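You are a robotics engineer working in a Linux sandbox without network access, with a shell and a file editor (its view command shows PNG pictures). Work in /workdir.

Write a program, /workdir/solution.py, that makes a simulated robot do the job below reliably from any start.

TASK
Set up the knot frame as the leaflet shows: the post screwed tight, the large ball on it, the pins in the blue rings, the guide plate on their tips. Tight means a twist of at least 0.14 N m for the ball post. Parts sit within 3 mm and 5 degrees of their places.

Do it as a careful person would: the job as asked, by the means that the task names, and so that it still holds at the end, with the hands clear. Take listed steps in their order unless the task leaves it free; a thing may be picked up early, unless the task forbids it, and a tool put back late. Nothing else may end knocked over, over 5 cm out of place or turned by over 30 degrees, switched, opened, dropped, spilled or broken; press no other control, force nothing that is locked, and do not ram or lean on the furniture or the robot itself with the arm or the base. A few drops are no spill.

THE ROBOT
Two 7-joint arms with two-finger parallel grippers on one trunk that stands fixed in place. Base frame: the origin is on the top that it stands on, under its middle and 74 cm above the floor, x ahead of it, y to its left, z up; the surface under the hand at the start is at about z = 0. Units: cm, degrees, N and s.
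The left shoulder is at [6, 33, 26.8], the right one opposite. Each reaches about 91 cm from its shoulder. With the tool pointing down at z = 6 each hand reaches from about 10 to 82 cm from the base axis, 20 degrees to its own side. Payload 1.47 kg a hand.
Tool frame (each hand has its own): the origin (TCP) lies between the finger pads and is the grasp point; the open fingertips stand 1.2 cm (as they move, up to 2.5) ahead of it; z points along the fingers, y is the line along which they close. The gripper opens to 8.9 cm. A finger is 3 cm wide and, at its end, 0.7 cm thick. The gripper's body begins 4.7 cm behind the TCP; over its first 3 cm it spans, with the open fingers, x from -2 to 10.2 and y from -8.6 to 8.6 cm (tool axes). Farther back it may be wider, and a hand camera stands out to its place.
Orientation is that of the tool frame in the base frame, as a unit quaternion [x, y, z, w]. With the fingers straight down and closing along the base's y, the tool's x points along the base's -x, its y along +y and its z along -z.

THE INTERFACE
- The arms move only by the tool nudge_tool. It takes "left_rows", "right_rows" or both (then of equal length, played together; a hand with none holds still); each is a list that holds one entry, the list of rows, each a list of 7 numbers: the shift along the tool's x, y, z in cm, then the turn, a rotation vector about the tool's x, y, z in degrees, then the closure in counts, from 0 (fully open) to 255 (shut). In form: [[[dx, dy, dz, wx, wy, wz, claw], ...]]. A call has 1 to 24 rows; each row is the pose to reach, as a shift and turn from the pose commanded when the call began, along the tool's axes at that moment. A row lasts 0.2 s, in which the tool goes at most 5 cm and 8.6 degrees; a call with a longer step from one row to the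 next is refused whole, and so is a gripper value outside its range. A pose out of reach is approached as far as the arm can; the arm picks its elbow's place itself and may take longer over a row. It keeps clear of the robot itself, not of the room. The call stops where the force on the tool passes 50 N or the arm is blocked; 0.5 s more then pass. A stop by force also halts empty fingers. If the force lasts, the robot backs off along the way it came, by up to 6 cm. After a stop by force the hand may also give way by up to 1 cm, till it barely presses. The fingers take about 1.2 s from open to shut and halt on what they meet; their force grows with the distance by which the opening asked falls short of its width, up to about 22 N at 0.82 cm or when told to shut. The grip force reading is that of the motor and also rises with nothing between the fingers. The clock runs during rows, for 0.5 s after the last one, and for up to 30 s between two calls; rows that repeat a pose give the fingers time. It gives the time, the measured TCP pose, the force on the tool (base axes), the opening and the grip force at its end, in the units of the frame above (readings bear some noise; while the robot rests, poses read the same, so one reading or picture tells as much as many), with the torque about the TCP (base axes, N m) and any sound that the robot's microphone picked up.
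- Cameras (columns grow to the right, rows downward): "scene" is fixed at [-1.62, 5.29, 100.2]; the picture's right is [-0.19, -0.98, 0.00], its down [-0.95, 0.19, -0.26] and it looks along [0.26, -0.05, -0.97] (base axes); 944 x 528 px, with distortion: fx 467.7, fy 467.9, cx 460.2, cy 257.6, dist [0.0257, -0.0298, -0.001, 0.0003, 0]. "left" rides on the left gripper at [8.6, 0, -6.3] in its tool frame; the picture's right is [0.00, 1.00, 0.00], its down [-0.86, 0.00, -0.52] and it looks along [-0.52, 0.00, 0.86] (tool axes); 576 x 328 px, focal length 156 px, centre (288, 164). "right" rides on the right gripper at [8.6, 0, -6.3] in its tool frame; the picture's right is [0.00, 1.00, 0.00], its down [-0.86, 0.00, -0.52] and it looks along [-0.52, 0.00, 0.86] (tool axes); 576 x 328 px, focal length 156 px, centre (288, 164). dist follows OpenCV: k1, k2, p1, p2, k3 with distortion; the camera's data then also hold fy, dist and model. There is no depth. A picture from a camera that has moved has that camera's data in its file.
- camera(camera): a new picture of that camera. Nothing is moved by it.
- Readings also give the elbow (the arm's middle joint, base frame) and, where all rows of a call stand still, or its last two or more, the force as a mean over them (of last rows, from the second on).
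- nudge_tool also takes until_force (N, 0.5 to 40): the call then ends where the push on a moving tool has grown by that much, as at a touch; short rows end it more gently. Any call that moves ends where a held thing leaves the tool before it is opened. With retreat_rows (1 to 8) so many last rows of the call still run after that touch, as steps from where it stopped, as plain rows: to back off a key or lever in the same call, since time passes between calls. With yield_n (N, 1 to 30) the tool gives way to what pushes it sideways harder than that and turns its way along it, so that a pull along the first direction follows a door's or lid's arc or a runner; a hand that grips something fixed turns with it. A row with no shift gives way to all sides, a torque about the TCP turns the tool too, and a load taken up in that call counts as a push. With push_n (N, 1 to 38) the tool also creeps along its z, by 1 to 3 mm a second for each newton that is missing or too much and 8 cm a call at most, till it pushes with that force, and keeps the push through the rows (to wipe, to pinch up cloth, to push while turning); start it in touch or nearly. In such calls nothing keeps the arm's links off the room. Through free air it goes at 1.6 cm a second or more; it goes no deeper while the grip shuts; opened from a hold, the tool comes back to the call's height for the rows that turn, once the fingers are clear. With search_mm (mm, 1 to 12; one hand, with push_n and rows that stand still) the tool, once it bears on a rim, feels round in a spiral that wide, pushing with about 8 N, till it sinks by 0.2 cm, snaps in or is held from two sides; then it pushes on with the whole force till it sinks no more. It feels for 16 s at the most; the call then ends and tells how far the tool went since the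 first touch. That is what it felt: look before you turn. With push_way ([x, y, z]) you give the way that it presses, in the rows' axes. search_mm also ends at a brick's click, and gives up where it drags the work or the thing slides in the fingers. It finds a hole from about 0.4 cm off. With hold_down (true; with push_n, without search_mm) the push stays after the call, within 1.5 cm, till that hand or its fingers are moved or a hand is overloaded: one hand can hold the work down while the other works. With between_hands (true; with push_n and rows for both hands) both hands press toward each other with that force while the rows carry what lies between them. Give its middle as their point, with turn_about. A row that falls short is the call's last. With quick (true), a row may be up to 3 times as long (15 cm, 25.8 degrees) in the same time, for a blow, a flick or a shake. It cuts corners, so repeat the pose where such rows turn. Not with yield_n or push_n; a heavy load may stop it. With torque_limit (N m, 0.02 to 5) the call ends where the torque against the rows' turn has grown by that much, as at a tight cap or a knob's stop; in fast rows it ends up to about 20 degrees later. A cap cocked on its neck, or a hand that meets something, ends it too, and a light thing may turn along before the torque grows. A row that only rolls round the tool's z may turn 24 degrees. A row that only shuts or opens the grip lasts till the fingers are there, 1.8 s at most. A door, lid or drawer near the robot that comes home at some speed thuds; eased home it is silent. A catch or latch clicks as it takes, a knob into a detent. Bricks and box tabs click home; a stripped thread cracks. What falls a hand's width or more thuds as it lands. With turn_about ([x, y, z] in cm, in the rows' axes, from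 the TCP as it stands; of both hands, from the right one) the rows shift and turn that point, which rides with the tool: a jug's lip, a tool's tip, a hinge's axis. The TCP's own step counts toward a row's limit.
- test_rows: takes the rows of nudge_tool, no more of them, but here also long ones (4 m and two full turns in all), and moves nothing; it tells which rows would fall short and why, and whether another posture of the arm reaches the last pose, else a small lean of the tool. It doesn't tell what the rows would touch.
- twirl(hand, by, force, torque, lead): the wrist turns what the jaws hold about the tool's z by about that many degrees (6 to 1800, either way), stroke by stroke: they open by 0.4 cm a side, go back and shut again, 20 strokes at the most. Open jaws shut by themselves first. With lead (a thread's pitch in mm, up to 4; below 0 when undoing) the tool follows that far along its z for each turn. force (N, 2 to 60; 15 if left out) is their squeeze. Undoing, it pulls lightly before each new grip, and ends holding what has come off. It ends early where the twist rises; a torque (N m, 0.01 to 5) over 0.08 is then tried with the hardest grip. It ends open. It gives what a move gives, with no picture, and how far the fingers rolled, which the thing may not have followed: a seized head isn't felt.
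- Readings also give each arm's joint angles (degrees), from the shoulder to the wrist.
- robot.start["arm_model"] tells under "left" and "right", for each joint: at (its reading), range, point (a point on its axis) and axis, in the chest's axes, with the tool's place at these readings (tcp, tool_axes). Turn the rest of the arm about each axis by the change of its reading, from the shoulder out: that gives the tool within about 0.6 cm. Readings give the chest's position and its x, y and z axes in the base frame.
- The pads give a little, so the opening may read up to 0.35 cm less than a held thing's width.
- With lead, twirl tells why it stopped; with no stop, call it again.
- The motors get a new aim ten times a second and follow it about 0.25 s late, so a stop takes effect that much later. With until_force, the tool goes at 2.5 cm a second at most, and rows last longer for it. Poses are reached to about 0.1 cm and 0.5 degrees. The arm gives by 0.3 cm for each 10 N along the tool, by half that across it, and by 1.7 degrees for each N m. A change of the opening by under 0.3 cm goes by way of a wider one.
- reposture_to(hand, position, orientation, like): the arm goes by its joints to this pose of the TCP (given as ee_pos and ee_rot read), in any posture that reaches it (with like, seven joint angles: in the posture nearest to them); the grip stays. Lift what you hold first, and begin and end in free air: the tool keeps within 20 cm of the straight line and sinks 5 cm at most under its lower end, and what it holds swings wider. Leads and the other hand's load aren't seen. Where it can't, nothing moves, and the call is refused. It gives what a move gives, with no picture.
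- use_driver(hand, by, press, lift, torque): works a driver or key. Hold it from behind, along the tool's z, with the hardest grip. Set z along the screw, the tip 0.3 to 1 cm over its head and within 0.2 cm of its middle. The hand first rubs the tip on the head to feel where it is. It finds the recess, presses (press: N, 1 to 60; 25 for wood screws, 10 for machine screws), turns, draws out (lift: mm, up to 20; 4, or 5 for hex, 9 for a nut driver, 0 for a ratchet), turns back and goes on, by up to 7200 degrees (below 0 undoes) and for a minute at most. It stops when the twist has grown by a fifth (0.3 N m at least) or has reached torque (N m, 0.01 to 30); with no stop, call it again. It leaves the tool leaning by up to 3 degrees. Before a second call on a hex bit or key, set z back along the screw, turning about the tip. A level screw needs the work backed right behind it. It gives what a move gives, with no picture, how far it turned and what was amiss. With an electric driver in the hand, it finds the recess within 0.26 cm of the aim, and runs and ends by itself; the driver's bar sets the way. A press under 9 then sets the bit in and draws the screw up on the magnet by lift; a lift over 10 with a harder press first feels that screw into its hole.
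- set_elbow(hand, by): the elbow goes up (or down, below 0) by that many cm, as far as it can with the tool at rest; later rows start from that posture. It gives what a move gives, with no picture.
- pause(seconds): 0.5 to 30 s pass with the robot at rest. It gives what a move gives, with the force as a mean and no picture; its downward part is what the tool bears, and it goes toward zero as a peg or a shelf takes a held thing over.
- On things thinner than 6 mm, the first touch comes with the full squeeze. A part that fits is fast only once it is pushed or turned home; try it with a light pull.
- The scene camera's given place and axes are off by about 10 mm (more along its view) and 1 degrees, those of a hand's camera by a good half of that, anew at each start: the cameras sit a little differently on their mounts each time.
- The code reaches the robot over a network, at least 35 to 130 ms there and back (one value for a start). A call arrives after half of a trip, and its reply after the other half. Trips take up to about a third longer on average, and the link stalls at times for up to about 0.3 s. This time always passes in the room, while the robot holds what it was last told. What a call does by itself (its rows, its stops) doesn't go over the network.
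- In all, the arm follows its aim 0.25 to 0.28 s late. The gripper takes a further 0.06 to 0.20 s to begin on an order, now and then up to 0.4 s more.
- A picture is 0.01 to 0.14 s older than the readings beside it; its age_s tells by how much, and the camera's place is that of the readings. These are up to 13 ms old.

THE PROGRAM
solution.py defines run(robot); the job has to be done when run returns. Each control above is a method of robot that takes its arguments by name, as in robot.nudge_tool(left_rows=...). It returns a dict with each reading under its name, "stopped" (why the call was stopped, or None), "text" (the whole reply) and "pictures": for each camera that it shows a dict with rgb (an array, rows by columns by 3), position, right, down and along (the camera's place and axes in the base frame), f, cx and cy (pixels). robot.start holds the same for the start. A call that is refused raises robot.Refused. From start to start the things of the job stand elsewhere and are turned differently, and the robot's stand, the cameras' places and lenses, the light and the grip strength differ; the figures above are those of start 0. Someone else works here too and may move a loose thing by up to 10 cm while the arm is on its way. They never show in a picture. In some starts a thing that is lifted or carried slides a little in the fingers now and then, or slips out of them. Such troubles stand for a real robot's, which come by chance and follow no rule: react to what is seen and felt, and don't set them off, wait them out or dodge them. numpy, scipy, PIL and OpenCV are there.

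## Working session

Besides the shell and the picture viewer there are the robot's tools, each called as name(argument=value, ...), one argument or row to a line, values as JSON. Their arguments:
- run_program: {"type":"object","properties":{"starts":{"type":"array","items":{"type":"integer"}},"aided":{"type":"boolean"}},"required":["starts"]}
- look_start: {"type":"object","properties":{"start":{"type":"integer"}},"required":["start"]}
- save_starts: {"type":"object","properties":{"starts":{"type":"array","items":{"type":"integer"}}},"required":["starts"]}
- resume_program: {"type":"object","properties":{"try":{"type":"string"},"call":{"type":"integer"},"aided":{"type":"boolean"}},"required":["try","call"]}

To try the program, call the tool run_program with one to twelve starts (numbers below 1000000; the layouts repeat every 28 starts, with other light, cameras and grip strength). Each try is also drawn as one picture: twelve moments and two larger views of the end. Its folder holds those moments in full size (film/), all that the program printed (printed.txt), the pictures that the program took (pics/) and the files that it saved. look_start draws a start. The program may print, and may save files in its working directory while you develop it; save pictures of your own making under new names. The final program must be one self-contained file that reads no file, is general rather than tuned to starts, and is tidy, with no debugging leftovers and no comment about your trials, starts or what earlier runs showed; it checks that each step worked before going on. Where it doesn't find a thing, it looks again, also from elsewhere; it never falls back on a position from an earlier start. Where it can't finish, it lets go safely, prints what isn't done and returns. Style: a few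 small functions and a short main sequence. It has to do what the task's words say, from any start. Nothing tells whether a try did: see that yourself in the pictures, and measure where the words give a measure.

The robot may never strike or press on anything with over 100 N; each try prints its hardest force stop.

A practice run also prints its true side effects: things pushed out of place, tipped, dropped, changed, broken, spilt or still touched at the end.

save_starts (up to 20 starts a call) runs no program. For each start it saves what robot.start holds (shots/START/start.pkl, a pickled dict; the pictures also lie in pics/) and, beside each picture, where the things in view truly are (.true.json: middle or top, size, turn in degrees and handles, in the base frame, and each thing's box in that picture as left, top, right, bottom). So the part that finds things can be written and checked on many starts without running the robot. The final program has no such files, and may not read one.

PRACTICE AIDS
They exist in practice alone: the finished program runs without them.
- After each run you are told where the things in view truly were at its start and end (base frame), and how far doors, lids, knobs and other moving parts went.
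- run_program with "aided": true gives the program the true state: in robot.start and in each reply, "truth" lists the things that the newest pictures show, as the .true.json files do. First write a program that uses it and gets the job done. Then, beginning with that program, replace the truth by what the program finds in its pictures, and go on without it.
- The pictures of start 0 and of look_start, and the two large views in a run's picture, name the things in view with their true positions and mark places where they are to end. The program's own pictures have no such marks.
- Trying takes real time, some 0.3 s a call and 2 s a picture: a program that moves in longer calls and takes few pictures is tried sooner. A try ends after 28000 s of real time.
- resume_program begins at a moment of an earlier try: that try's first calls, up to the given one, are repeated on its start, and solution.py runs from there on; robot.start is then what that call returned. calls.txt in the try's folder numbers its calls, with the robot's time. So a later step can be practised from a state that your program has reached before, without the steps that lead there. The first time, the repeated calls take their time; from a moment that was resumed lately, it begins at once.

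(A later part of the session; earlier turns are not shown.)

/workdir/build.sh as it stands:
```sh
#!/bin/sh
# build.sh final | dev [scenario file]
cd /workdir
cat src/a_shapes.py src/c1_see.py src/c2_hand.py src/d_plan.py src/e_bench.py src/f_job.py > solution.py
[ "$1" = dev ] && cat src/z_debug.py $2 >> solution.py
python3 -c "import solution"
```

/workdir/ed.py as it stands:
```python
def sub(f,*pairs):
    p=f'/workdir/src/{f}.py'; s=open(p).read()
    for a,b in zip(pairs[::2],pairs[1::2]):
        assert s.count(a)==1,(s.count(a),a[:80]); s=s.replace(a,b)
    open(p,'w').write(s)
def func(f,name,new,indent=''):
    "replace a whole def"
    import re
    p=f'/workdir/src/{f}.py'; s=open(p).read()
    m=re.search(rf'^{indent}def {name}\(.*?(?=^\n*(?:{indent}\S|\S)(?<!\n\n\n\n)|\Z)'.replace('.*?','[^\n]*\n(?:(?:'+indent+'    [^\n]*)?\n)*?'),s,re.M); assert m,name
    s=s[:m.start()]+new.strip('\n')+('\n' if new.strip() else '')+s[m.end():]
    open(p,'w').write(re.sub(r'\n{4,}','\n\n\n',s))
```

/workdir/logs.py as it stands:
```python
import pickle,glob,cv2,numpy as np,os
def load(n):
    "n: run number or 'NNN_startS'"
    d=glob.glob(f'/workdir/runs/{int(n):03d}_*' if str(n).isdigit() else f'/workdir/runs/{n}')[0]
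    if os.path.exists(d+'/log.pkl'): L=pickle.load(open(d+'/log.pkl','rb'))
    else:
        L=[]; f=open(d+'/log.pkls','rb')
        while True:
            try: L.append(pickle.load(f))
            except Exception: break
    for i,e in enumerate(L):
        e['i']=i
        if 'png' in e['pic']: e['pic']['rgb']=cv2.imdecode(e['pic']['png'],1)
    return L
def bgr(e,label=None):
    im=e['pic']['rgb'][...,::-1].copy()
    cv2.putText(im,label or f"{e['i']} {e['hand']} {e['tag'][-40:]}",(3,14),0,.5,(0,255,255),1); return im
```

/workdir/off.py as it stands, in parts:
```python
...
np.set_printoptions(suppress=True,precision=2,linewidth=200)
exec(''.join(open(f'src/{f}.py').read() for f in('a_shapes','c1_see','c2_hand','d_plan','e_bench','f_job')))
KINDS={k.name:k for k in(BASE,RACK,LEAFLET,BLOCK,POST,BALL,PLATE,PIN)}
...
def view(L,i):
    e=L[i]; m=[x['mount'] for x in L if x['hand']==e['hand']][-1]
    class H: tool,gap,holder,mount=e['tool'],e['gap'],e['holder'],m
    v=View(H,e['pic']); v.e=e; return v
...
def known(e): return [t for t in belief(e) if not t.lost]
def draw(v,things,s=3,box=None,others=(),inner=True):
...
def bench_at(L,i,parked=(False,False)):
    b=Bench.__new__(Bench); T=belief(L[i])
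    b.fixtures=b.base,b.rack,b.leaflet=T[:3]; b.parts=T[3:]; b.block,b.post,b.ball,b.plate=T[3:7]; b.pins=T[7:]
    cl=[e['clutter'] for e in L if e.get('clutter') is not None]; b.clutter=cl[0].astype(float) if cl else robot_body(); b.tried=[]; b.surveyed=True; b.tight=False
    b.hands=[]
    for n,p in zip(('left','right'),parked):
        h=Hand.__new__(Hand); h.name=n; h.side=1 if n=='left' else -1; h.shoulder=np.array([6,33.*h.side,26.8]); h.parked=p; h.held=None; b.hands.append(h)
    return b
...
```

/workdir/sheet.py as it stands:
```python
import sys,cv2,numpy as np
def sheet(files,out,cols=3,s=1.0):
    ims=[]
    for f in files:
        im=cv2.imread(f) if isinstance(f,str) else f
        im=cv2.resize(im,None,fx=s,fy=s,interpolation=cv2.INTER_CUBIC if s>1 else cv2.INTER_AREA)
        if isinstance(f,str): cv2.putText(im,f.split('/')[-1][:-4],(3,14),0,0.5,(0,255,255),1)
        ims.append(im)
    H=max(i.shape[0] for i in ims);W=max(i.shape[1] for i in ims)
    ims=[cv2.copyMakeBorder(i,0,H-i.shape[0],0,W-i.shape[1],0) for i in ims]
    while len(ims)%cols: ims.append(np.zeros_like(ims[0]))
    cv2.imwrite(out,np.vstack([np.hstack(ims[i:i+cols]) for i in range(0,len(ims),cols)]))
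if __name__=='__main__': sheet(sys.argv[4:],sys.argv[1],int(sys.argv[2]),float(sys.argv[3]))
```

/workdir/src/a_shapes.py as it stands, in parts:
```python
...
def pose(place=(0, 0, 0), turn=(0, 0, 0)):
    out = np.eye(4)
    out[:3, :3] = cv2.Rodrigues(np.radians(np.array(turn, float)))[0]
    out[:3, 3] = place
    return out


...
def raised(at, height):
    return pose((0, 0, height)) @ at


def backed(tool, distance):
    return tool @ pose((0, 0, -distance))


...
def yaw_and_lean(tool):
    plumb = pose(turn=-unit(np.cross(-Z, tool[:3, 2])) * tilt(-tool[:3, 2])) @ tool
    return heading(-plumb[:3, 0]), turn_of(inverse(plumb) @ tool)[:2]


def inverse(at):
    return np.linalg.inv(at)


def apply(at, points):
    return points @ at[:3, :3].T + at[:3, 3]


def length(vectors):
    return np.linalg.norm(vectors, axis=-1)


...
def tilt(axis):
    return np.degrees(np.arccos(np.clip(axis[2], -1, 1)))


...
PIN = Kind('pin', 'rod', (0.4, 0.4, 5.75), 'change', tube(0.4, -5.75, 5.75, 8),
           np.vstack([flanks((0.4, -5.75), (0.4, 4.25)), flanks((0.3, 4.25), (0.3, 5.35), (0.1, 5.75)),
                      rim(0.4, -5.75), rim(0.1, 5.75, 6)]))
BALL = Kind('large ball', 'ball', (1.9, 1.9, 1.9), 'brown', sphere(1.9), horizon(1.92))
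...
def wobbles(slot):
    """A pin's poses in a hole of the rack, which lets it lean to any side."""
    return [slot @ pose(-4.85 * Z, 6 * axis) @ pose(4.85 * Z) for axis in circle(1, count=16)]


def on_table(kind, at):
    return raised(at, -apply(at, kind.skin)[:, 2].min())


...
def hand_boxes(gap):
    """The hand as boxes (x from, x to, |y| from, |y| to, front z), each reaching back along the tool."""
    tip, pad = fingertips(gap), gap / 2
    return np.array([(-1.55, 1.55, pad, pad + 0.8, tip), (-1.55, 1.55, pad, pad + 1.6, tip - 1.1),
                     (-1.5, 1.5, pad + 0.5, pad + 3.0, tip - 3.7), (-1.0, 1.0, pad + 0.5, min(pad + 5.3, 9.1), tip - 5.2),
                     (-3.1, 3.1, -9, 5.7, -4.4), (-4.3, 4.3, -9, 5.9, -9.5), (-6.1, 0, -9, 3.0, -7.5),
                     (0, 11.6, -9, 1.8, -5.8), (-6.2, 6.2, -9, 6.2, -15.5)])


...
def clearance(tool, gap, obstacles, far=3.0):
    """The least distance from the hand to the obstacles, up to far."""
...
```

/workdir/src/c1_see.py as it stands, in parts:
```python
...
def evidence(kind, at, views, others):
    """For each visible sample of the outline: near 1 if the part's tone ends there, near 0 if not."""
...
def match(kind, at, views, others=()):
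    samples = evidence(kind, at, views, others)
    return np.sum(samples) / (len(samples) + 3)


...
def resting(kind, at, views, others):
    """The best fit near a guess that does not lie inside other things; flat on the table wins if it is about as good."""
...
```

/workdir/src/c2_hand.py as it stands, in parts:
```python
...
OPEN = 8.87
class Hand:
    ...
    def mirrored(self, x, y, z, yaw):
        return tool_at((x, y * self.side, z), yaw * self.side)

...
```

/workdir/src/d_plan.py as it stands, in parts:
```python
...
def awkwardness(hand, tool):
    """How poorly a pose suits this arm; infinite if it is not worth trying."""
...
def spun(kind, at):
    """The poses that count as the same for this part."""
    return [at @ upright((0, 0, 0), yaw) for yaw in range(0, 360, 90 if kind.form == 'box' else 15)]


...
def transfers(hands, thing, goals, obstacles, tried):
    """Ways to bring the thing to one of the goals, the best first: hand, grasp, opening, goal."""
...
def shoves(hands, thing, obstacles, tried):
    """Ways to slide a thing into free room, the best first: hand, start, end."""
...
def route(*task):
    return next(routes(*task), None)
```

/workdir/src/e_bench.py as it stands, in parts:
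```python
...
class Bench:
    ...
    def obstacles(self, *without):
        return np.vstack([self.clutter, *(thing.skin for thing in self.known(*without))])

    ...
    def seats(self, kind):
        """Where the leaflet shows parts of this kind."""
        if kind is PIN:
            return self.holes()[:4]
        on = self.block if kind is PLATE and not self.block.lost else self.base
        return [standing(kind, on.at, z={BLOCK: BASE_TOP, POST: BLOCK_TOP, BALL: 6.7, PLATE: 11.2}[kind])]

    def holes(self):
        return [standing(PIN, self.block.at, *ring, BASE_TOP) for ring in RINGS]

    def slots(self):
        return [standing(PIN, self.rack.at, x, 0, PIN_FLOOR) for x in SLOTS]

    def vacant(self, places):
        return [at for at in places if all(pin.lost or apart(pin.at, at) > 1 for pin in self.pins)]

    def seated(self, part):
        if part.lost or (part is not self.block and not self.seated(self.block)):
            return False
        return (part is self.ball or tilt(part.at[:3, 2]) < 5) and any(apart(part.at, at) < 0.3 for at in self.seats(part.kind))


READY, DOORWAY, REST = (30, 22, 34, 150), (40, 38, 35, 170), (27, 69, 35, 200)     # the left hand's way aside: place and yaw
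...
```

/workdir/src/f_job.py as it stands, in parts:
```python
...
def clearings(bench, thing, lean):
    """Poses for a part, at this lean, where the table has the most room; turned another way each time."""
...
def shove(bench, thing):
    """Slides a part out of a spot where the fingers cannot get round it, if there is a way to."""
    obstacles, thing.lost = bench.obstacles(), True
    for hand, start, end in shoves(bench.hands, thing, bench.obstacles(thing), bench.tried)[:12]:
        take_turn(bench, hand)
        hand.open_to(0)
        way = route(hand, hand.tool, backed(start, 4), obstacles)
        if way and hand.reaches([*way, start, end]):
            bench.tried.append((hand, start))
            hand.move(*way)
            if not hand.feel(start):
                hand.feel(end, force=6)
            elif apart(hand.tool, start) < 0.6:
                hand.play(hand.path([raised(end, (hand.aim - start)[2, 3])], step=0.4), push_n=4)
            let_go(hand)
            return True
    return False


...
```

```bash
cd /workdir && python3 - <<'EOF'
from ed import *
sub('a_shapes','''                     (0, 11.6, -9, 1.8, -5.8), (-6.2, 6.2, -9, 6.2, -15.5)])''','''                     (7.4, 11.6, -9, 1.8, -5.8), (0, 7.4, -9, 1.8, -9.4), (-6.2, 6.2, -9, 6.2, -15.5)])''')
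sub('f_job','bench.tried)[:12]:','bench.tried)[:40]:')
EOF
awk -F'[][ ]' '$2>=655 && $2<=840' runs/032_start163/dbg.txt | cut -c1-260; cat t43.py; grep -B4 -A6 "Trouble" runs/032_start148/dbg.txt runs/032_start142/dbg.txt | cut -c18-220
```

```text
[659 v74]     lost at 24.48 -10.67 23.63 aim 16.31 1.10 16.87 gap 0.0  16 (right hand): the held thing left the tool; the commanded pose is now the measured
[690 v80]   locate pin True [0.16, 0.44, 0.74, 0.68, 0.68, 0.68, 0.43] 22.60 -13.14 5.75 tilt 0 err 0.00 -0.14 -0.05 1.4s
[704 v83]   locate pin False [0.77]   err 0.00 -0.14 -0.05 0.3s
[723 v86]   locate pin True [0.48, 0.88, 0.27, 0.74, -0.06, 0.8, 0.7] 16.20 -1.41 6.45 tilt 42 err -0.10 1.59 -0.55 tilt 41.6/0 1.9s
[737 v89]   locate pin True [0.53] 15.91 -0.86 5.91 tilt 40 err -0.39 2.14 -1.09 tilt 39.5/0 0.3s
[737 v89] SHOVE pin 15.91 -0.86 5.91
[737 v89]   shoved False
[737 v89] PICK pin at 23.56 -18.00 6.15 right yaw 150 lean 0,0 open 3.4 room 2.5 real 513
[774 v92]   ease to 16.31 1.04 8.15 yaw -92 lean -0,-0
[782 v92]   ends 0.00 -0.00 -0.13
[822 v98]   locate pin True [0.35, 0.71, 0.66, 0.46, 0.66, 0.15, -0.09] 22.61 -13.13 5.75 tilt 0 err 0.01 -0.13 -0.05 1.9s
[837 v101]   locate pin True [0.81] 22.57 -13.04 5.75 tilt 0 err -0.03 -0.04 -0.05 0.3s
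[837 v101] PICK pin at 22.57 -13.04 5.75 right yaw 180 lean 0,0 open 3.4 room 3.0 real 567
real 656
from off import *
import types
# offline: leaning pin in rack, post on stud
for n,t0 in (('026_start16',480),('026_start1',742)):
    L=load(n); idx=[e['i'] for e in L if e['t']>t0][:24]
    j=[p.lost for p in bench_at(L,idx[0]).pins].index(True)
    for k in range(0,24,3):
        I=idx[k:k+3]; b=bench_at(L,I[0]); V=[view(L,i) for i in I]; pin=b.pins[j]; pin.lost=True
        r=locate(b,pin,V); print(n,I,L[I[0]]['tag'][-30:],r,pin.at[:3,3],round(tilt(pin.at[:3,2]),1),round(match(PIN,pin.at,V,b.known(pin)),2))
L=load('026_start6')
for I in ([35,36,37],[38,39,40]):
    b=bench_at(L,I[0]); V=[view(L,i) for i in I]; r=locate(b,b.post,V); print(r,b.post.at[:3,3],tilt(b.post.at[:3,2]),match(POST,b.post.at,V,b.known(b.post)))
/dbg.txt-[166 v20]     unreachable left 4 4.75 9.17 3.12 -135 [  0. -15.]
/dbg.txt-[166 v20] PICK ball post at 4.46 8.88 1.60 left yaw 30 lean -0,30 open 4.8 room 1.5 real 158
/dbg.txt-[174 v21]   confirm1 ball post 0.66 moved 0.18 err -0.03 -0.09 0.00
/dbg.txt-[179 v22]     lost at 6.58 9.89 5.85 aim 5.20 9.19 3.24 gap 4.83 
/dbg.txt:Trouble: the left hand does not get where it should
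/dbg.txt-[209 v25]   confirm3 pin block 0.91 moved 0.02 err 0.00 -0.03 -0.01 yaw -0.0
/dbg.txt-[209 v25]     unreachable left 3 4.81 9.09 3.12 -135 [  0. -15.]
/dbg.txt-[209 v25]     unreachable left 3 5.60 9.09 3.17 15 [ 0. 45.]
/dbg.txt-[209 v25] PICK ball post at 4.52 8.80 1.60 left yaw -150 lean -0,-30 open 4.8 room 1.5 real 186
/dbg.txt-[230 v29]   grip 0.63 change -0.00 -0.00 -0.15 err 0.03 0.04 -0.15
/dbg.txt-[233 v30]   grip 0.72 change -0.00 -0.00 -0.00 err 0.03 -0.04 -0.14

/dbg.txt-[120 v17]     stop 23.30 -6.12 4.01 aim 23.28 -6.07 3.72 F [-1.1, -0.2, 0.9] gap 5.6 
/dbg.txt-[120 v17]   ends 0.00 -0.02 0.14
/dbg.txt-[141 v20]   confirm3 pin block 0.86 moved 0.10 err 0.01 -0.02 0.03 yaw -0.1
/dbg.txt-[147 v20] PICK ball post at 30.48 -15.83 1.60 right yaw -150 lean 0,0 open 3.5 room 0.8 real 157
/dbg.txt:Trouble: something is in the way to the ball post
/dbg.txt-[176 v24]   confirm3 pin block 0.86 moved 0.02 err 0.02 -0.03 0.05 yaw -0.1
/dbg.txt-[188 v27]   locate ball post True [0.78, 0.78, 0.78, -0.13, 0.78] 30.47 -15.78 1.60 tilt 0 err -0.03 0.02 0.00 0.6s
/dbg.txt-[200 v30]   locate ball post True [0.84, 0.44, 0.84, -0.1, 0.84] 30.45 -15.79 1.60 tilt 0 err -0.05 0.01 0.00 0.4s
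/dbg.txt-[200 v30] PICK ball post at 30.45 -15.79 1.60 right yaw -105 lean 0,0 open 4.8 room 0.6 real 187
/dbg.txt-[218 v34]   grip 0.93 change -0.00 0.01 0.04 err -0.01 -0.15 0.09
/dbg.txt-[221 v35]   grip 0.93 change -0.00 -0.00 -0.07 err -0.03 -0.16 -0.03
```

```bash
cd /workdir && cat > t52.py <<'EOF'
from off import *
L=load('032_start163'); ims=[]
for I,nxt in (([80,81,82],80),([86,87,88],89)):
    b=bench_at(L,nxt); V=[view(L,i) for i in I]
    pin=[p for p in b.pins if (abs(p.at[0,3]-22.6)<.5 and p.at[1,3]>-14) or abs(p.at[0,3]-15.9)<.1][0]
    print([round(match(PIN,pin.at,[v],b.known(pin)),2) for v in V],[len(evidence(PIN,pin.at,[v],b.known(pin))) for v in V])
    ims+=[draw(v,[pin],2,400,b.known(pin),False) for v in V]
cv2.imwrite('o.png',np.vstack([np.hstack(ims[:3]),np.hstack(ims[3:])]))
EOF
python3 t52.py
```

```text
[np.float32(0.96), np.float32(0.66), np.float32(0.71)] [82, 82, 82]
[np.float32(0.85), np.float32(0.76), np.float32(0.31)] [17, 48, 57]
```

View /workdir/o.png

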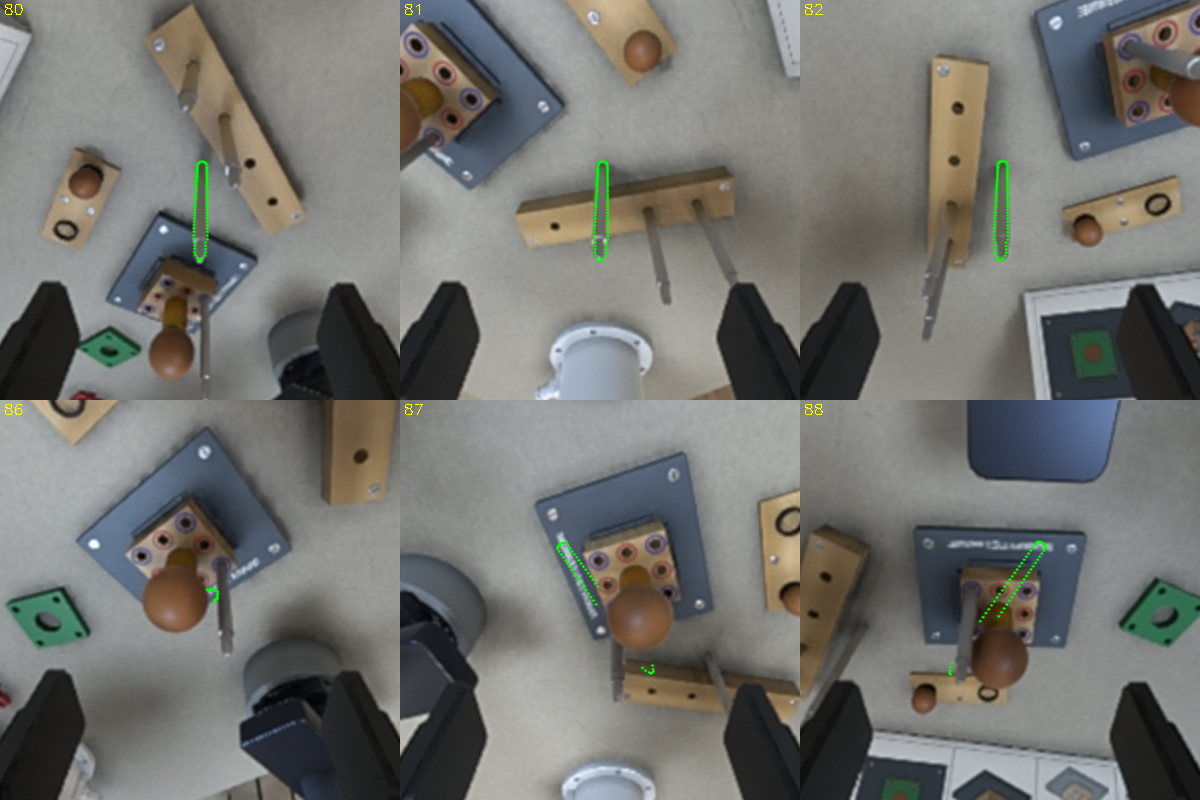

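```bash
cd /workdir && cat > t53.py <<'EOF'
from off import *
import glob,itertools
rows=[]
for d in sorted(glob.glob('runs/02[468]_*')+glob.glob('runs/03[02]_start163')):
    L=load(d[5:])
    G=[]; 
    for e in L:
        if 'search' in e['tag'] and 'orbit' in e['tag'] and 'lookouts' not in e['tag']:
            if G and G[-1][-1]==e['i']-1 and len(G[-1])<3: G[-1].append(e['i'])
            else: G.append([e['i']])
    for I in G:
        b=bench_at(L,I[0]); prev=bench_at(L,I[0]-1)
        c=[p for p,q in zip(b.pins,prev.pins) if q.lost and not p.lost]
        if not c: continue
        pin=c[0]; pin.lost=True; V=[view(L,i) for i in I]; K=b.known(pin)
        T=[t for i in I for t in L[i]['truth'] if t['name']=='frame pin' and all(length(p.at[:3,3]-t['centre'])>.8 for p in K if p.kind is PIN)]
        cands=[('fit',resting(PIN,pin.at,V,K)[1])]+[('slot',at) for at in b.vacant(b.slots()+b.holes())]+[('wob',max((at for s in b.vacant(b.slots()) for at in wobbles(s)),key=lambda at:match(PIN,at,V,K)))]
        for n,at in cands:
            s=sorted(match(PIN,at,[v],K) for v in V); m=match(PIN,at,V,K); tl=tilt(at[:3,2]); tl=min(tl,180-tl)
            true=any(length(at[:3,3]-t['centre'])<1.6 and abs(t['tilt']-tl)<8 for t in T)
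            if m>.45 or true: rows.append((true,round(float(m),2),np.round(s,2).tolist(),n,d[5:],I[0],round(tl)))
for r in sorted(rows): 
    if not r[0] or r[1]<.85: print(r[0],r[1],['%.2f'%x for x in r[2]],*r[3:])
print(sum(r[0] for r in rows))
EOF
timeout 570 python3 t53.py
```

```text
False 0.45 ['0.00', '0.38', '0.46'] slot 028_start1 72 0
False 0.45 ['0.04', '0.46', '0.59'] slot 028_start2 305 0
False 0.45 ['0.24', '0.25', '0.64'] slot 028_start15 190 0
False 0.45 ['0.24', '0.40', '0.73'] slot 028_start3 107 0
False 0.45 ['0.30', '0.43', '0.70'] fit 028_start15 117 37
False 0.46 ['0.00', '0.11', '0.54'] slot 024_start6 170 0
False 0.46 ['0.00', '0.25', '0.45'] slot 028_start3 83 0
False 0.46 ['0.00', '0.38', '0.69'] slot 026_start13 144 0
False 0.46 ['0.05', '0.34', '0.79'] fit 026_start1 286 29
False 0.46 ['0.07', '0.21', '0.90'] fit 028_start2 281 36
False 0.46 ['0.11', '0.40', '0.56'] slot 028_start9 105 0
False 0.46 ['0.11', '0.51', '0.71'] slot 024_start1 194 0
False 0.46 ['0.17', '0.42', '0.57'] slot 028_start15 209 0
False 0.47 ['0.00', '0.00', '0.47'] slot 028_start2 215 0
False 0.47 ['0.00', '0.06', '0.77'] slot 026_start20 156 0
False 0.47 ['0.00', '0.13', '0.71'] slot 028_start2 275 0
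False 0.47 ['0.00', '0.38', '0.49'] slot 026_start6 86 0
False 0.47 ['0.06', '0.46', '0.61'] slot 026_start18 199 0
False 0.47 ['0.11', '0.47', '0.58'] slot 026_start20 156 0
False 0.47 ['0.22', '0.38', '0.69'] slot 028_start15 92 0
False 0.47 ['0.23', '0.28', '0.73'] slot 026_start26 170 0
False 0.47 ['0.25', '0.42', '0.57'] slot 028_start15 190 0
False 0.47 ['0.27', '0.32', '0.72'] slot 026_start16 214 0
False 0.47 ['0.44', '0.46', '0.46'] slot 024_start1 152 0
False 0.48 ['0.00', '0.01', '0.78'] slot 028_start2 148 0
False 0.48 ['0.00', '0.14', '0.53'] slot 024_start11 111 0
False 0.48 ['0.24', '0.37', '0.67'] slot 024_start1 111 0
False 0.48 ['0.26', '0.34', '0.76'] fit 026_start1 94 30
False 0.48 ['0.27', '0.42', '0.56'] fit 028_start9 87 4
False 0.48 ['0.29', '0.43', '0.66'] fit 028_start16 202 24
False 0.49 ['0.00', '0.00', '0.49'] slot 026_start20 165 0
False 0.49 ['0.30', '0.32', '0.77'] fit 026_start16 172 25
False 0.49 ['0.31', '0.33', '0.74'] slot 026_start16 117 0
False 0.5 ['0.00', '0.00', '0.50'] slot 028_start2 269 0
False 0.5 ['0.14', '0.19', '0.65'] slot 026_start20 135 0
False 0.5 ['0.19', '0.24', '0.90'] slot 026_start26 179 0
False 0.5 ['0.28', '0.48', '0.56'] slot 024_start1 173 0
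False 0.5 ['0.30', '0.47', '0.60'] slot 026_start16 75 0
False 0.51 ['0.00', '0.41', '0.79'] slot 032_start163 86 0
False 0.51 ['0.24', '0.38', '0.71'] fit 028_start9 138 0
False 0.51 ['0.32', '0.52', '0.59'] fit 028_start16 250 22
False 0.52 ['0.00', '0.52', '0.74'] slot 028_start9 87 0
False 0.52 ['0.01', '0.43', '0.96'] fit 026_start1 292 30
False 0.52 ['0.23', '0.38', '0.78'] slot 026_start18 211 0
False 0.52 ['0.28', '0.29', '0.95'] fit 026_start16 69 0
False 0.52 ['0.35', '0.49', '0.64'] fit 028_start16 154 22
False 0.52 ['0.40', '0.46', '0.54'] slot 028_start9 144 0
False 0.52 ['0.45', '0.49', '0.53'] fit 028_start16 319 19
False 0.53 ['0.00', '0.17', '0.56'] slot 028_start2 194 0
False 0.53 ['0.00', '0.22', '0.58'] slot 026_start26 170 0
False 0.53 ['0.32', '0.34', '0.71'] slot 026_start16 260 0
False 0.53 ['0.32', '0.55', '0.72'] fit 026_start1 334 27
False 0.54 ['0.00', '0.20', '0.58'] slot 028_start8 99 0
False 0.54 ['0.00', '0.32', '0.58'] slot 026_start6 86 0
False 0.54 ['0.35', '0.42', '0.55'] slot 028_start2 194 0
False 0.54 ['0.36', '0.39', '0.67'] slot 026_start6 118 0
False 0.54 ['0.40', '0.56', '0.63'] fit 026_start16 260 44
False 0.55 ['0.00', '0.21', '0.68'] slot 028_start2 148 0
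False 0.55 ['0.26', '0.56', '0.64'] slot 026_start20 165 0
False 0.56 ['0.00', '0.42', '0.59'] slot 024_start6 147 0
False 0.56 ['0.00', '0.53', '0.54'] slot 024_start11 158 0
False 0.56 ['0.00', '0.60', '0.74'] slot 028_start9 138 0
False 0.56 ['0.17', '0.29', '0.75'] slot 026_start26 138 0
False 0.56 ['0.36', '0.48', '0.76'] slot 026_start26 179 0
False 0.57 ['0.18', '0.67', '0.79'] wob 024_start1 185 6
False 0.57 ['0.23', '0.29', '0.93'] wob 024_start1 194 6
False 0.57 ['0.39', '0.46', '0.75'] fit 028_start16 370 18
False 0.58 ['0.18', '0.50', '0.92'] slot 026_start16 63 0
False 0.58 ['0.25', '0.38', '0.93'] fit 028_start16 343 38
False 0.58 ['0.40', '0.46', '0.79'] slot 028_start2 281 0
False 0.59 ['0.00', '0.47', '0.60'] slot 024_start6 147 0
False 0.59 ['0.00', '0.54', '0.55'] slot 024_start6 147 0
False 0.59 ['0.12', '0.44', '0.92'] fit 028_start2 293 39
False 0.59 ['0.23', '0.67', '0.84'] slot 026_start16 63 0
False 0.59 ['0.25', '0.58', '0.69'] fit 026_start1 139 0
False 0.59 ['0.31', '0.76', '0.85'] fit 032_start163 86 40
False 0.59 ['0.33', '0.48', '0.84'] fit 028_start16 106 22
False 0.6 ['0.00', '0.52', '0.90'] slot 028_start8 75 0
False 0.6 ['0.22', '0.44', '0.87'] fit 026_start16 266 21
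False 0.6 ['0.35', '0.43', '0.92'] fit 026_start16 314 24
False 0.61 ['0.00', '0.00', '0.61'] slot 024_start11 158 0
False 0.61 ['0.25', '0.49', '0.74'] slot 026_start20 135 0
False 0.61 ['0.28', '0.60', '0.72'] slot 028_start8 141 0
False 0.62 ['0.44', '0.52', '0.81'] fit 028_start16 349 22
False 0.63 ['0.00', '0.41', '0.67'] slot 028_start2 96 0
False 0.63 ['0.29', '0.56', '0.83'] fit 028_start16 298 21
False 0.64 ['0.00', '0.56', '0.72'] slot 026_start13 101 0
False 0.65 ['0.00', '0.00', '0.65'] slot 026_start13 101 0
False 0.65 ['0.33', '0.42', '0.79'] slot 028_start9 93 0
False 0.66 ['0.00', '0.22', '0.75'] slot 028_start3 171 0
False 0.66 ['0.17', '0.56', '0.70'] slot 026_start26 170 0
False 0.67 ['0.00', '0.63', '0.64'] slot 026_start20 165 0
False 0.67 ['0.45', '0.50', '0.90'] fit 026_start16 308 41
False 0.68 ['0.00', '0.31', '0.70'] slot 026_start6 151 0
False 0.74 ['0.00', '0.00', '0.74'] slot 026_start6 151 0
False 0.79 ['0.00', '0.00', '0.79'] slot 028_start8 120 0
False 0.79 ['0.75', '0.76', '0.79'] fit 028_start2 305 3
False 0.8 ['0.00', '0.00', '0.80'] slot 028_start8 108 0
False 0.8 ['0.00', '0.00', '0.87'] slot 028_start2 194 0
False 0.85 ['0.00', '0.42', '0.95'] slot 028_start9 105 0
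False 0.85 ['0.68', '0.86', '0.89'] fit 024_start6 126 90
False 0.88 ['0.69', '0.93', '0.95'] fit 028_start9 144 70
False 0.88 ['0.76', '0.87', '0.95'] fit 028_start3 95 90
False 0.89 ['0.82', '0.86', '0.92'] fit 024_start1 194 81
False 0.89 ['0.83', '0.87', '0.90'] fit 026_start13 101 90
False 0.93 ['0.85', '0.92', '0.94'] fit 024_start1 152 82
False 0.97 ['0.93', '0.94', '0.95'] fit 026_start18 211 73
False 0.97 ['0.93', '0.96', '0.96'] fit 028_start15 190 85
True 0.08 ['0.02', '0.09', '0.11'] slot 026_start1 241 0
True 0.09 ['0.00', '0.06', '0.20'] slot 026_start16 63 0
True 0.1 ['0.05', '0.08', '0.17'] slot 026_start1 334 0
True 0.11 ['0.04', '0.12', '0.19'] slot 026_start1 94 0
True 0.13 ['0.11', '0.12', '0.15'] slot 026_start1 187 0
True 0.14 ['0.10', '0.12', '0.18'] slot 026_start1 139 0
True 0.15 ['0.00', '0.17', '0.28'] slot 026_start16 214 0
True 0.15 ['0.11', '0.13', '0.18'] slot 026_start1 145 0
True 0.17 ['0.00', '0.00', '0.19'] slot 026_start1 292 0
True 0.17 ['0.04', '0.17', '0.28'] slot 026_start16 117 0
True 0.17 ['0.11', '0.15', '0.25'] slot 026_start1 340 0
True 0.18 ['0.12', '0.17', '0.24'] slot 026_start1 214 0
True 0.23 ['0.14', '0.16', '0.38'] slot 026_start16 69 0
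True 0.29 ['0.00', '0.18', '0.32'] slot 028_start3 165 0
True 0.31 ['0.08', '0.42', '0.43'] slot 026_start1 286 0
True 0.32 ['0.29', '0.30', '0.35'] slot 026_start16 135 0
True 0.33 ['0.08', '0.30', '0.59'] slot 026_start1 226 0
True 0.33 ['0.23', '0.32', '0.39'] slot 026_start16 254 0
True 0.36 ['0.17', '0.38', '0.50'] slot 026_start16 75 0
True 0.37 ['0.20', '0.28', '0.59'] slot 026_start16 172 0
True 0.37 ['0.27', '0.27', '0.54'] slot 026_start16 166 0
True 0.38 ['0.23', '0.27', '0.61'] slot 026_start16 314 0
True 0.39 ['0.23', '0.28', '0.62'] slot 026_start16 266 0
True 0.41 ['0.27', '0.31', '0.62'] slot 026_start16 308 0
True 0.42 ['0.24', '0.36', '0.61'] slot 026_start1 193 0
True 0.42 ['0.40', '0.40', '0.43'] slot 026_start16 123 0
True 0.46 ['0.30', '0.48', '0.55'] fit 026_start1 193 12
True 0.47 ['0.24', '0.45', '0.58'] wob 026_start1 340 6
True 0.47 ['0.24', '0.46', '0.66'] slot 026_start16 260 0
True 0.51 ['0.25', '0.56', '0.70'] fit 028_start15 111 90
True 0.52 ['0.36', '0.36', '0.85'] fit 026_start16 123 13
True 0.53 ['0.28', '0.41', '0.74'] slot 028_start3 171 0
True 0.53 ['0.33', '0.55', '0.68'] wob 026_start16 135 6
True 0.53 ['0.39', '0.52', '0.64'] wob 026_start16 63 6
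True 0.53 ['0.40', '0.49', '0.65'] fit 026_start1 214 13
True 0.55 ['0.39', '0.56', '0.65'] fit 026_start16 135 0
True 0.59 ['0.44', '0.53', '0.75'] wob 026_start1 187 6
True 0.59 ['0.52', '0.59', '0.62'] wob 026_start16 254 6
True 0.6 ['0.48', '0.61', '0.64'] fit 026_start1 226 0
True 0.6 ['0.49', '0.49', '0.77'] wob 026_start1 145 6
True 0.6 ['0.53', '0.54', '0.69'] wob 026_start16 123 6
True 0.62 ['0.49', '0.51', '0.79'] wob 026_start1 334 6
True 0.62 ['0.56', '0.60', '0.65'] wob 026_start1 214 6
True 0.63 ['0.00', '0.00', '0.69'] wob 028_start3 165 6
True 0.64 ['0.48', '0.66', '0.72'] wob 026_start16 117 6
True 0.64 ['0.50', '0.59', '0.79'] wob 026_start1 139 6
True 0.64 ['0.53', '0.65', '0.68'] wob 026_start1 286 6
True 0.65 ['0.25', '0.80', '0.86'] fit 028_start15 159 90
True 0.65 ['0.59', '0.65', '0.66'] wob 026_start1 226 6
True 0.65 ['0.60', '0.64', '0.66'] wob 026_start1 193 6
True 0.68 ['0.53', '0.72', '0.73'] wob 026_start16 214 6
True 0.68 ['0.61', '0.62', '0.76'] wob 026_start16 69 6
True 0.69 ['0.58', '0.69', '0.75'] wob 026_start16 75 6
True 0.7 ['0.00', '0.00', '0.76'] wob 026_start1 292 6
True 0.7 ['0.55', '0.74', '0.76'] wob 028_start3 171 6
True 0.72 ['0.50', '0.59', '0.94'] fit 028_start2 338 90
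True 0.73 ['0.61', '0.68', '0.82'] wob 026_start1 241 6
True 0.73 ['0.61', '0.75', '0.76'] wob 026_start1 94 6
True 0.74 ['0.54', '0.62', '0.92'] fit 028_start2 215 90
True 0.74 ['0.54', '0.80', '0.81'] wob 028_start3 129 6
True 0.74 ['0.64', '0.69', '0.82'] wob 026_start16 166 6
True 0.75 ['0.43', '0.77', '0.95'] fit 028_start1 135 90
True 0.75 ['0.58', '0.72', '0.87'] wob 026_start16 266 6
True 0.75 ['0.67', '0.71', '0.81'] wob 026_start16 172 6
True 0.76 ['0.62', '0.74', '0.85'] wob 026_start16 314 6
True 0.77 ['0.39', '0.68', '0.83'] fit 026_start20 96 86
True 0.79 ['0.57', '0.67', '0.96'] fit 028_start2 269 90
True 0.79 ['0.63', '0.68', '0.94'] fit 028_start2 326 90
True 0.8 ['0.67', '0.72', '0.96'] fit 032_start163 80 0
True 0.8 ['0.69', '0.73', '0.90'] wob 026_start16 308 6
True 0.81 ['0.39', '0.89', '0.96'] fit 028_start1 93 68
True 0.81 ['0.66', '0.74', '0.96'] fit 032_start163 98 0
True 0.81 ['0.67', '0.75', '0.95'] fit 028_start9 163 90
True 0.81 ['0.71', '0.76', '0.88'] wob 026_start16 260 6
True 0.81 ['0.76', '0.77', '0.85'] fit 028_start2 148 90
True 0.83 ['0.62', '0.90', '0.92'] fit 024_start1 111 88
True 0.83 ['0.72', '0.82', '0.89'] fit 028_start2 127 89
True 0.83 ['0.75', '0.80', '0.88'] fit 028_start2 117 88
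True 0.84 ['0.72', '0.86', '0.88'] fit 024_start11 111 90
True 0.84 ['0.72', '0.86', '0.88'] fit 026_start26 138 90
True 0.84 ['0.75', '0.85', '0.85'] fit 026_start6 151 90
151
```

```bash
cd /workdir && python3 - <<'EOF'
from ed import *
func('c1_see','shows_pin','''
def shows_pin(at, views, others):
    """Whether the views together show a pin at this pose, and two of them alone. A single one may show any grey bar there."""
    second = sorted(match(PIN, at, [view], others) for view in views)[-2:][0]
    return min(second, match(PIN, at, views, others)) > 0.65
''')
EOF
cat > t54.py <<'EOF'
from off import *
# seated pins in plain runs: margin of shows_pin
import glob
out=[]
for d in sorted(glob.glob('runs/03[02]_*')):
    L=load(d[5:]); I=[e['i'] for e in L if e['tag'].endswith('take_stock orbit')]
    G=[]
    for i in I:
        if G and G[-1][-1]==i-1: G[-1].append(i)
        else: G.append([i])
    for g in G:
        b=bench_at(L,g[0]); V=[view(L,i) for i in g]
        if b.seated(b.plate): continue
        for p in b.pins:
            if b.seated(p):
                K=b.known(p); s=sorted(match(PIN,p.at,[v],K) for v in V)
                out.append((round(float(min(s[-2:][0],match(PIN,p.at,V,K))),2),len(V),d[5:],g[0]))
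print(len(out),sorted(out)[:8])
L=load('032_start157'); i=[e['i'] for e in L if e['t']>440][0]; b=bench_at(L,i)
W=transfers(b.hands,b.ball,spun(BALL,b.seats(BALL)[0]),b.obstacles(b.ball),[])
for h,g,gap,goal in W[:12:3]: print(h.name,g[:3,3],yaw_and_lean(g),gap,clearance(g,gap,b.obstacles(b.ball)),awkwardness(h,g))
EOF
timeout 570 python3 t54.py
```

```text
221 [(0.8, 3, '032_start163', 110), (0.82, 3, '032_start154', 73), (0.83, 3, '030_start116', 59), (0.83, 3, '030_start116', 65), (0.83, 3, '032_start154', 79), (0.84, 3, '030_start116', 51), (0.84, 3, '030_start118', 63), (0.84, 3, '030_start128', 74)]
right [ 20.72 -23.95   3.39] (np.float64(-120.00000000000001), array([0., 0.])) 6.4 0.8873332923127428 3.2411033831174567
right [ 20.72 -23.95   3.39] (np.float64(-105.00000000000006), array([0., 0.])) 6.4 0.36411250350013935 3.2468351769422856
left [ 20.72 -23.95   3.39] (np.float64(-120.00000000000001), array([0., 0.])) 6.4 0.8873332923127428 8.06710200227672
right [ 20.72 -23.95   3.39] (np.float64(-135.00000000000003), array([0., 0.])) 4.5 0.14535106183461718 3.2398789838099944
```

```bash
cd /workdir && cat > t55.py <<'EOF'
from off import *
import glob,sys,collections
rng=np.random.default_rng(int(sys.argv[1])); res=collections.Counter()
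def ready(h):
    t=h.mirrored(*READY); h.reply={h.name+'_ee_pos':t[:3,3],h.name+'_ee_rot':Rotation.from_matrix(t[:3,:3]).as_quat(),h.name+'_finger_gap':OPEN,h.name+'_joint angles':[0]*7}; h.aim=t
def can(b,p,goals):
    oth=b.obstacles(p)
    for h,g,gap,goal in transfers(b.hands,p,goals,oth,[])[:15]:
        if route(h,h.tool,backed(g,10),b.obstacles()) and route(h,g,raised(goal@inverse(p.at)@g,4),oth,p): return awkwardness(h,g)
t0=time.time()
for d in rng.permutation(glob.glob('runs/03[02]_*')):
    L=load(d[5:]); i=[e['i'] for e in L if e.get('clutter') is not None][0]
    for k in range(4):
      for rep in range(2):
        b=bench_at(L,i); [ready(h) for h in b.hands]
        for q in b.parts[:k]: q.at=b.seats(q.kind)[0]
        if k==3:
            for q,at in zip(b.pins,b.seats(PIN)): q.at=at
        p=b.parts[k]; T=cKDTree(b.obstacles(p)[b.obstacles(p)[:,2]<4][:,:2]); first=p.at
        for _ in range(100):
            a=rng.uniform(0,6.28); at=pose(rng.uniform(5,10)*np.array([np.cos(a),np.sin(a),0]))@on_table(p.kind,first)
            inside=any((abs(apply(inverse(t.at),at[:3,3])[:2])<t.kind.half[:2]).all() for t in (b.base,b.rack)) or length(at[:2,3])<5 or length(abs(at[:2,3])-(6,33))<7
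            if not inside and T.query(apply(at,p.kind.skin)[:,:2])[0].min()>.8: break
        p.at=at; goals=spun(p.kind,b.seats(p.kind)[0]); c=can(b,p,goals)
        r='direct' if c is not None else None
        if not r:
            for lean in (pose(),):
                pl=[g for at in clearings(b,p,lean) for g in spun(p.kind,raised(at,.3))]
                if pl and can(b,p,pl) is not None: r='clear'
        if not r:
            S=shoves(b.hands,p,b.obstacles(p),[])[:40]; r='none'
            for h,s,e in S:
                h.reply[h.name+'_finger_gap']=0
                if route(h,h.tool,backed(s,4),b.obstacles()): r='shove %.1f'%awkwardness(h,s); break
        res[r[:5]]+=1
        if r!='direct' or c>5: print(d[5:],p.kind.name,at[:2,3],r,c,flush=True)
    if time.time()-t0>480: break
print(res)
EOF
(timeout 570 python3 t55.py 1 > o1.txt &) ; timeout 570 python3 t55.py 2 > o2.txt; sleep 20; cat o1.txt o2.txt
```

```text
032_start140 guide plate [12.94  1.47] shove 0.1 None
032_start157 guide plate [ 6.35 -6.37] direct 6.00394723491797
032_start163 pin block [ 3.05 -9.96] direct 7.3267340206084945
032_start150 pin block [ 6.76 -7.09] direct 5.094939057812738
Counter({'direc': 191, 'shove': 1})
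032_start140 guide plate [11.46  3.8 ] shove 2.4 None
032_start149 pin block [ 16.4 -30.7] shove 2.6 None
032_start163 ball post [ 15.22 -19.54] direct 8.165324340268915
Counter({'direc': 190, 'shove': 2})
```

```bash
cd /workdir
./build.sh dev && python3 -c "print([168+k for k in (5,15,18,19,22,25,17,2,4,7,12,23)])"
```

```text
[173, 183, 186, 187, 190, 193, 185, 170, 172, 175, 180, 191]
```

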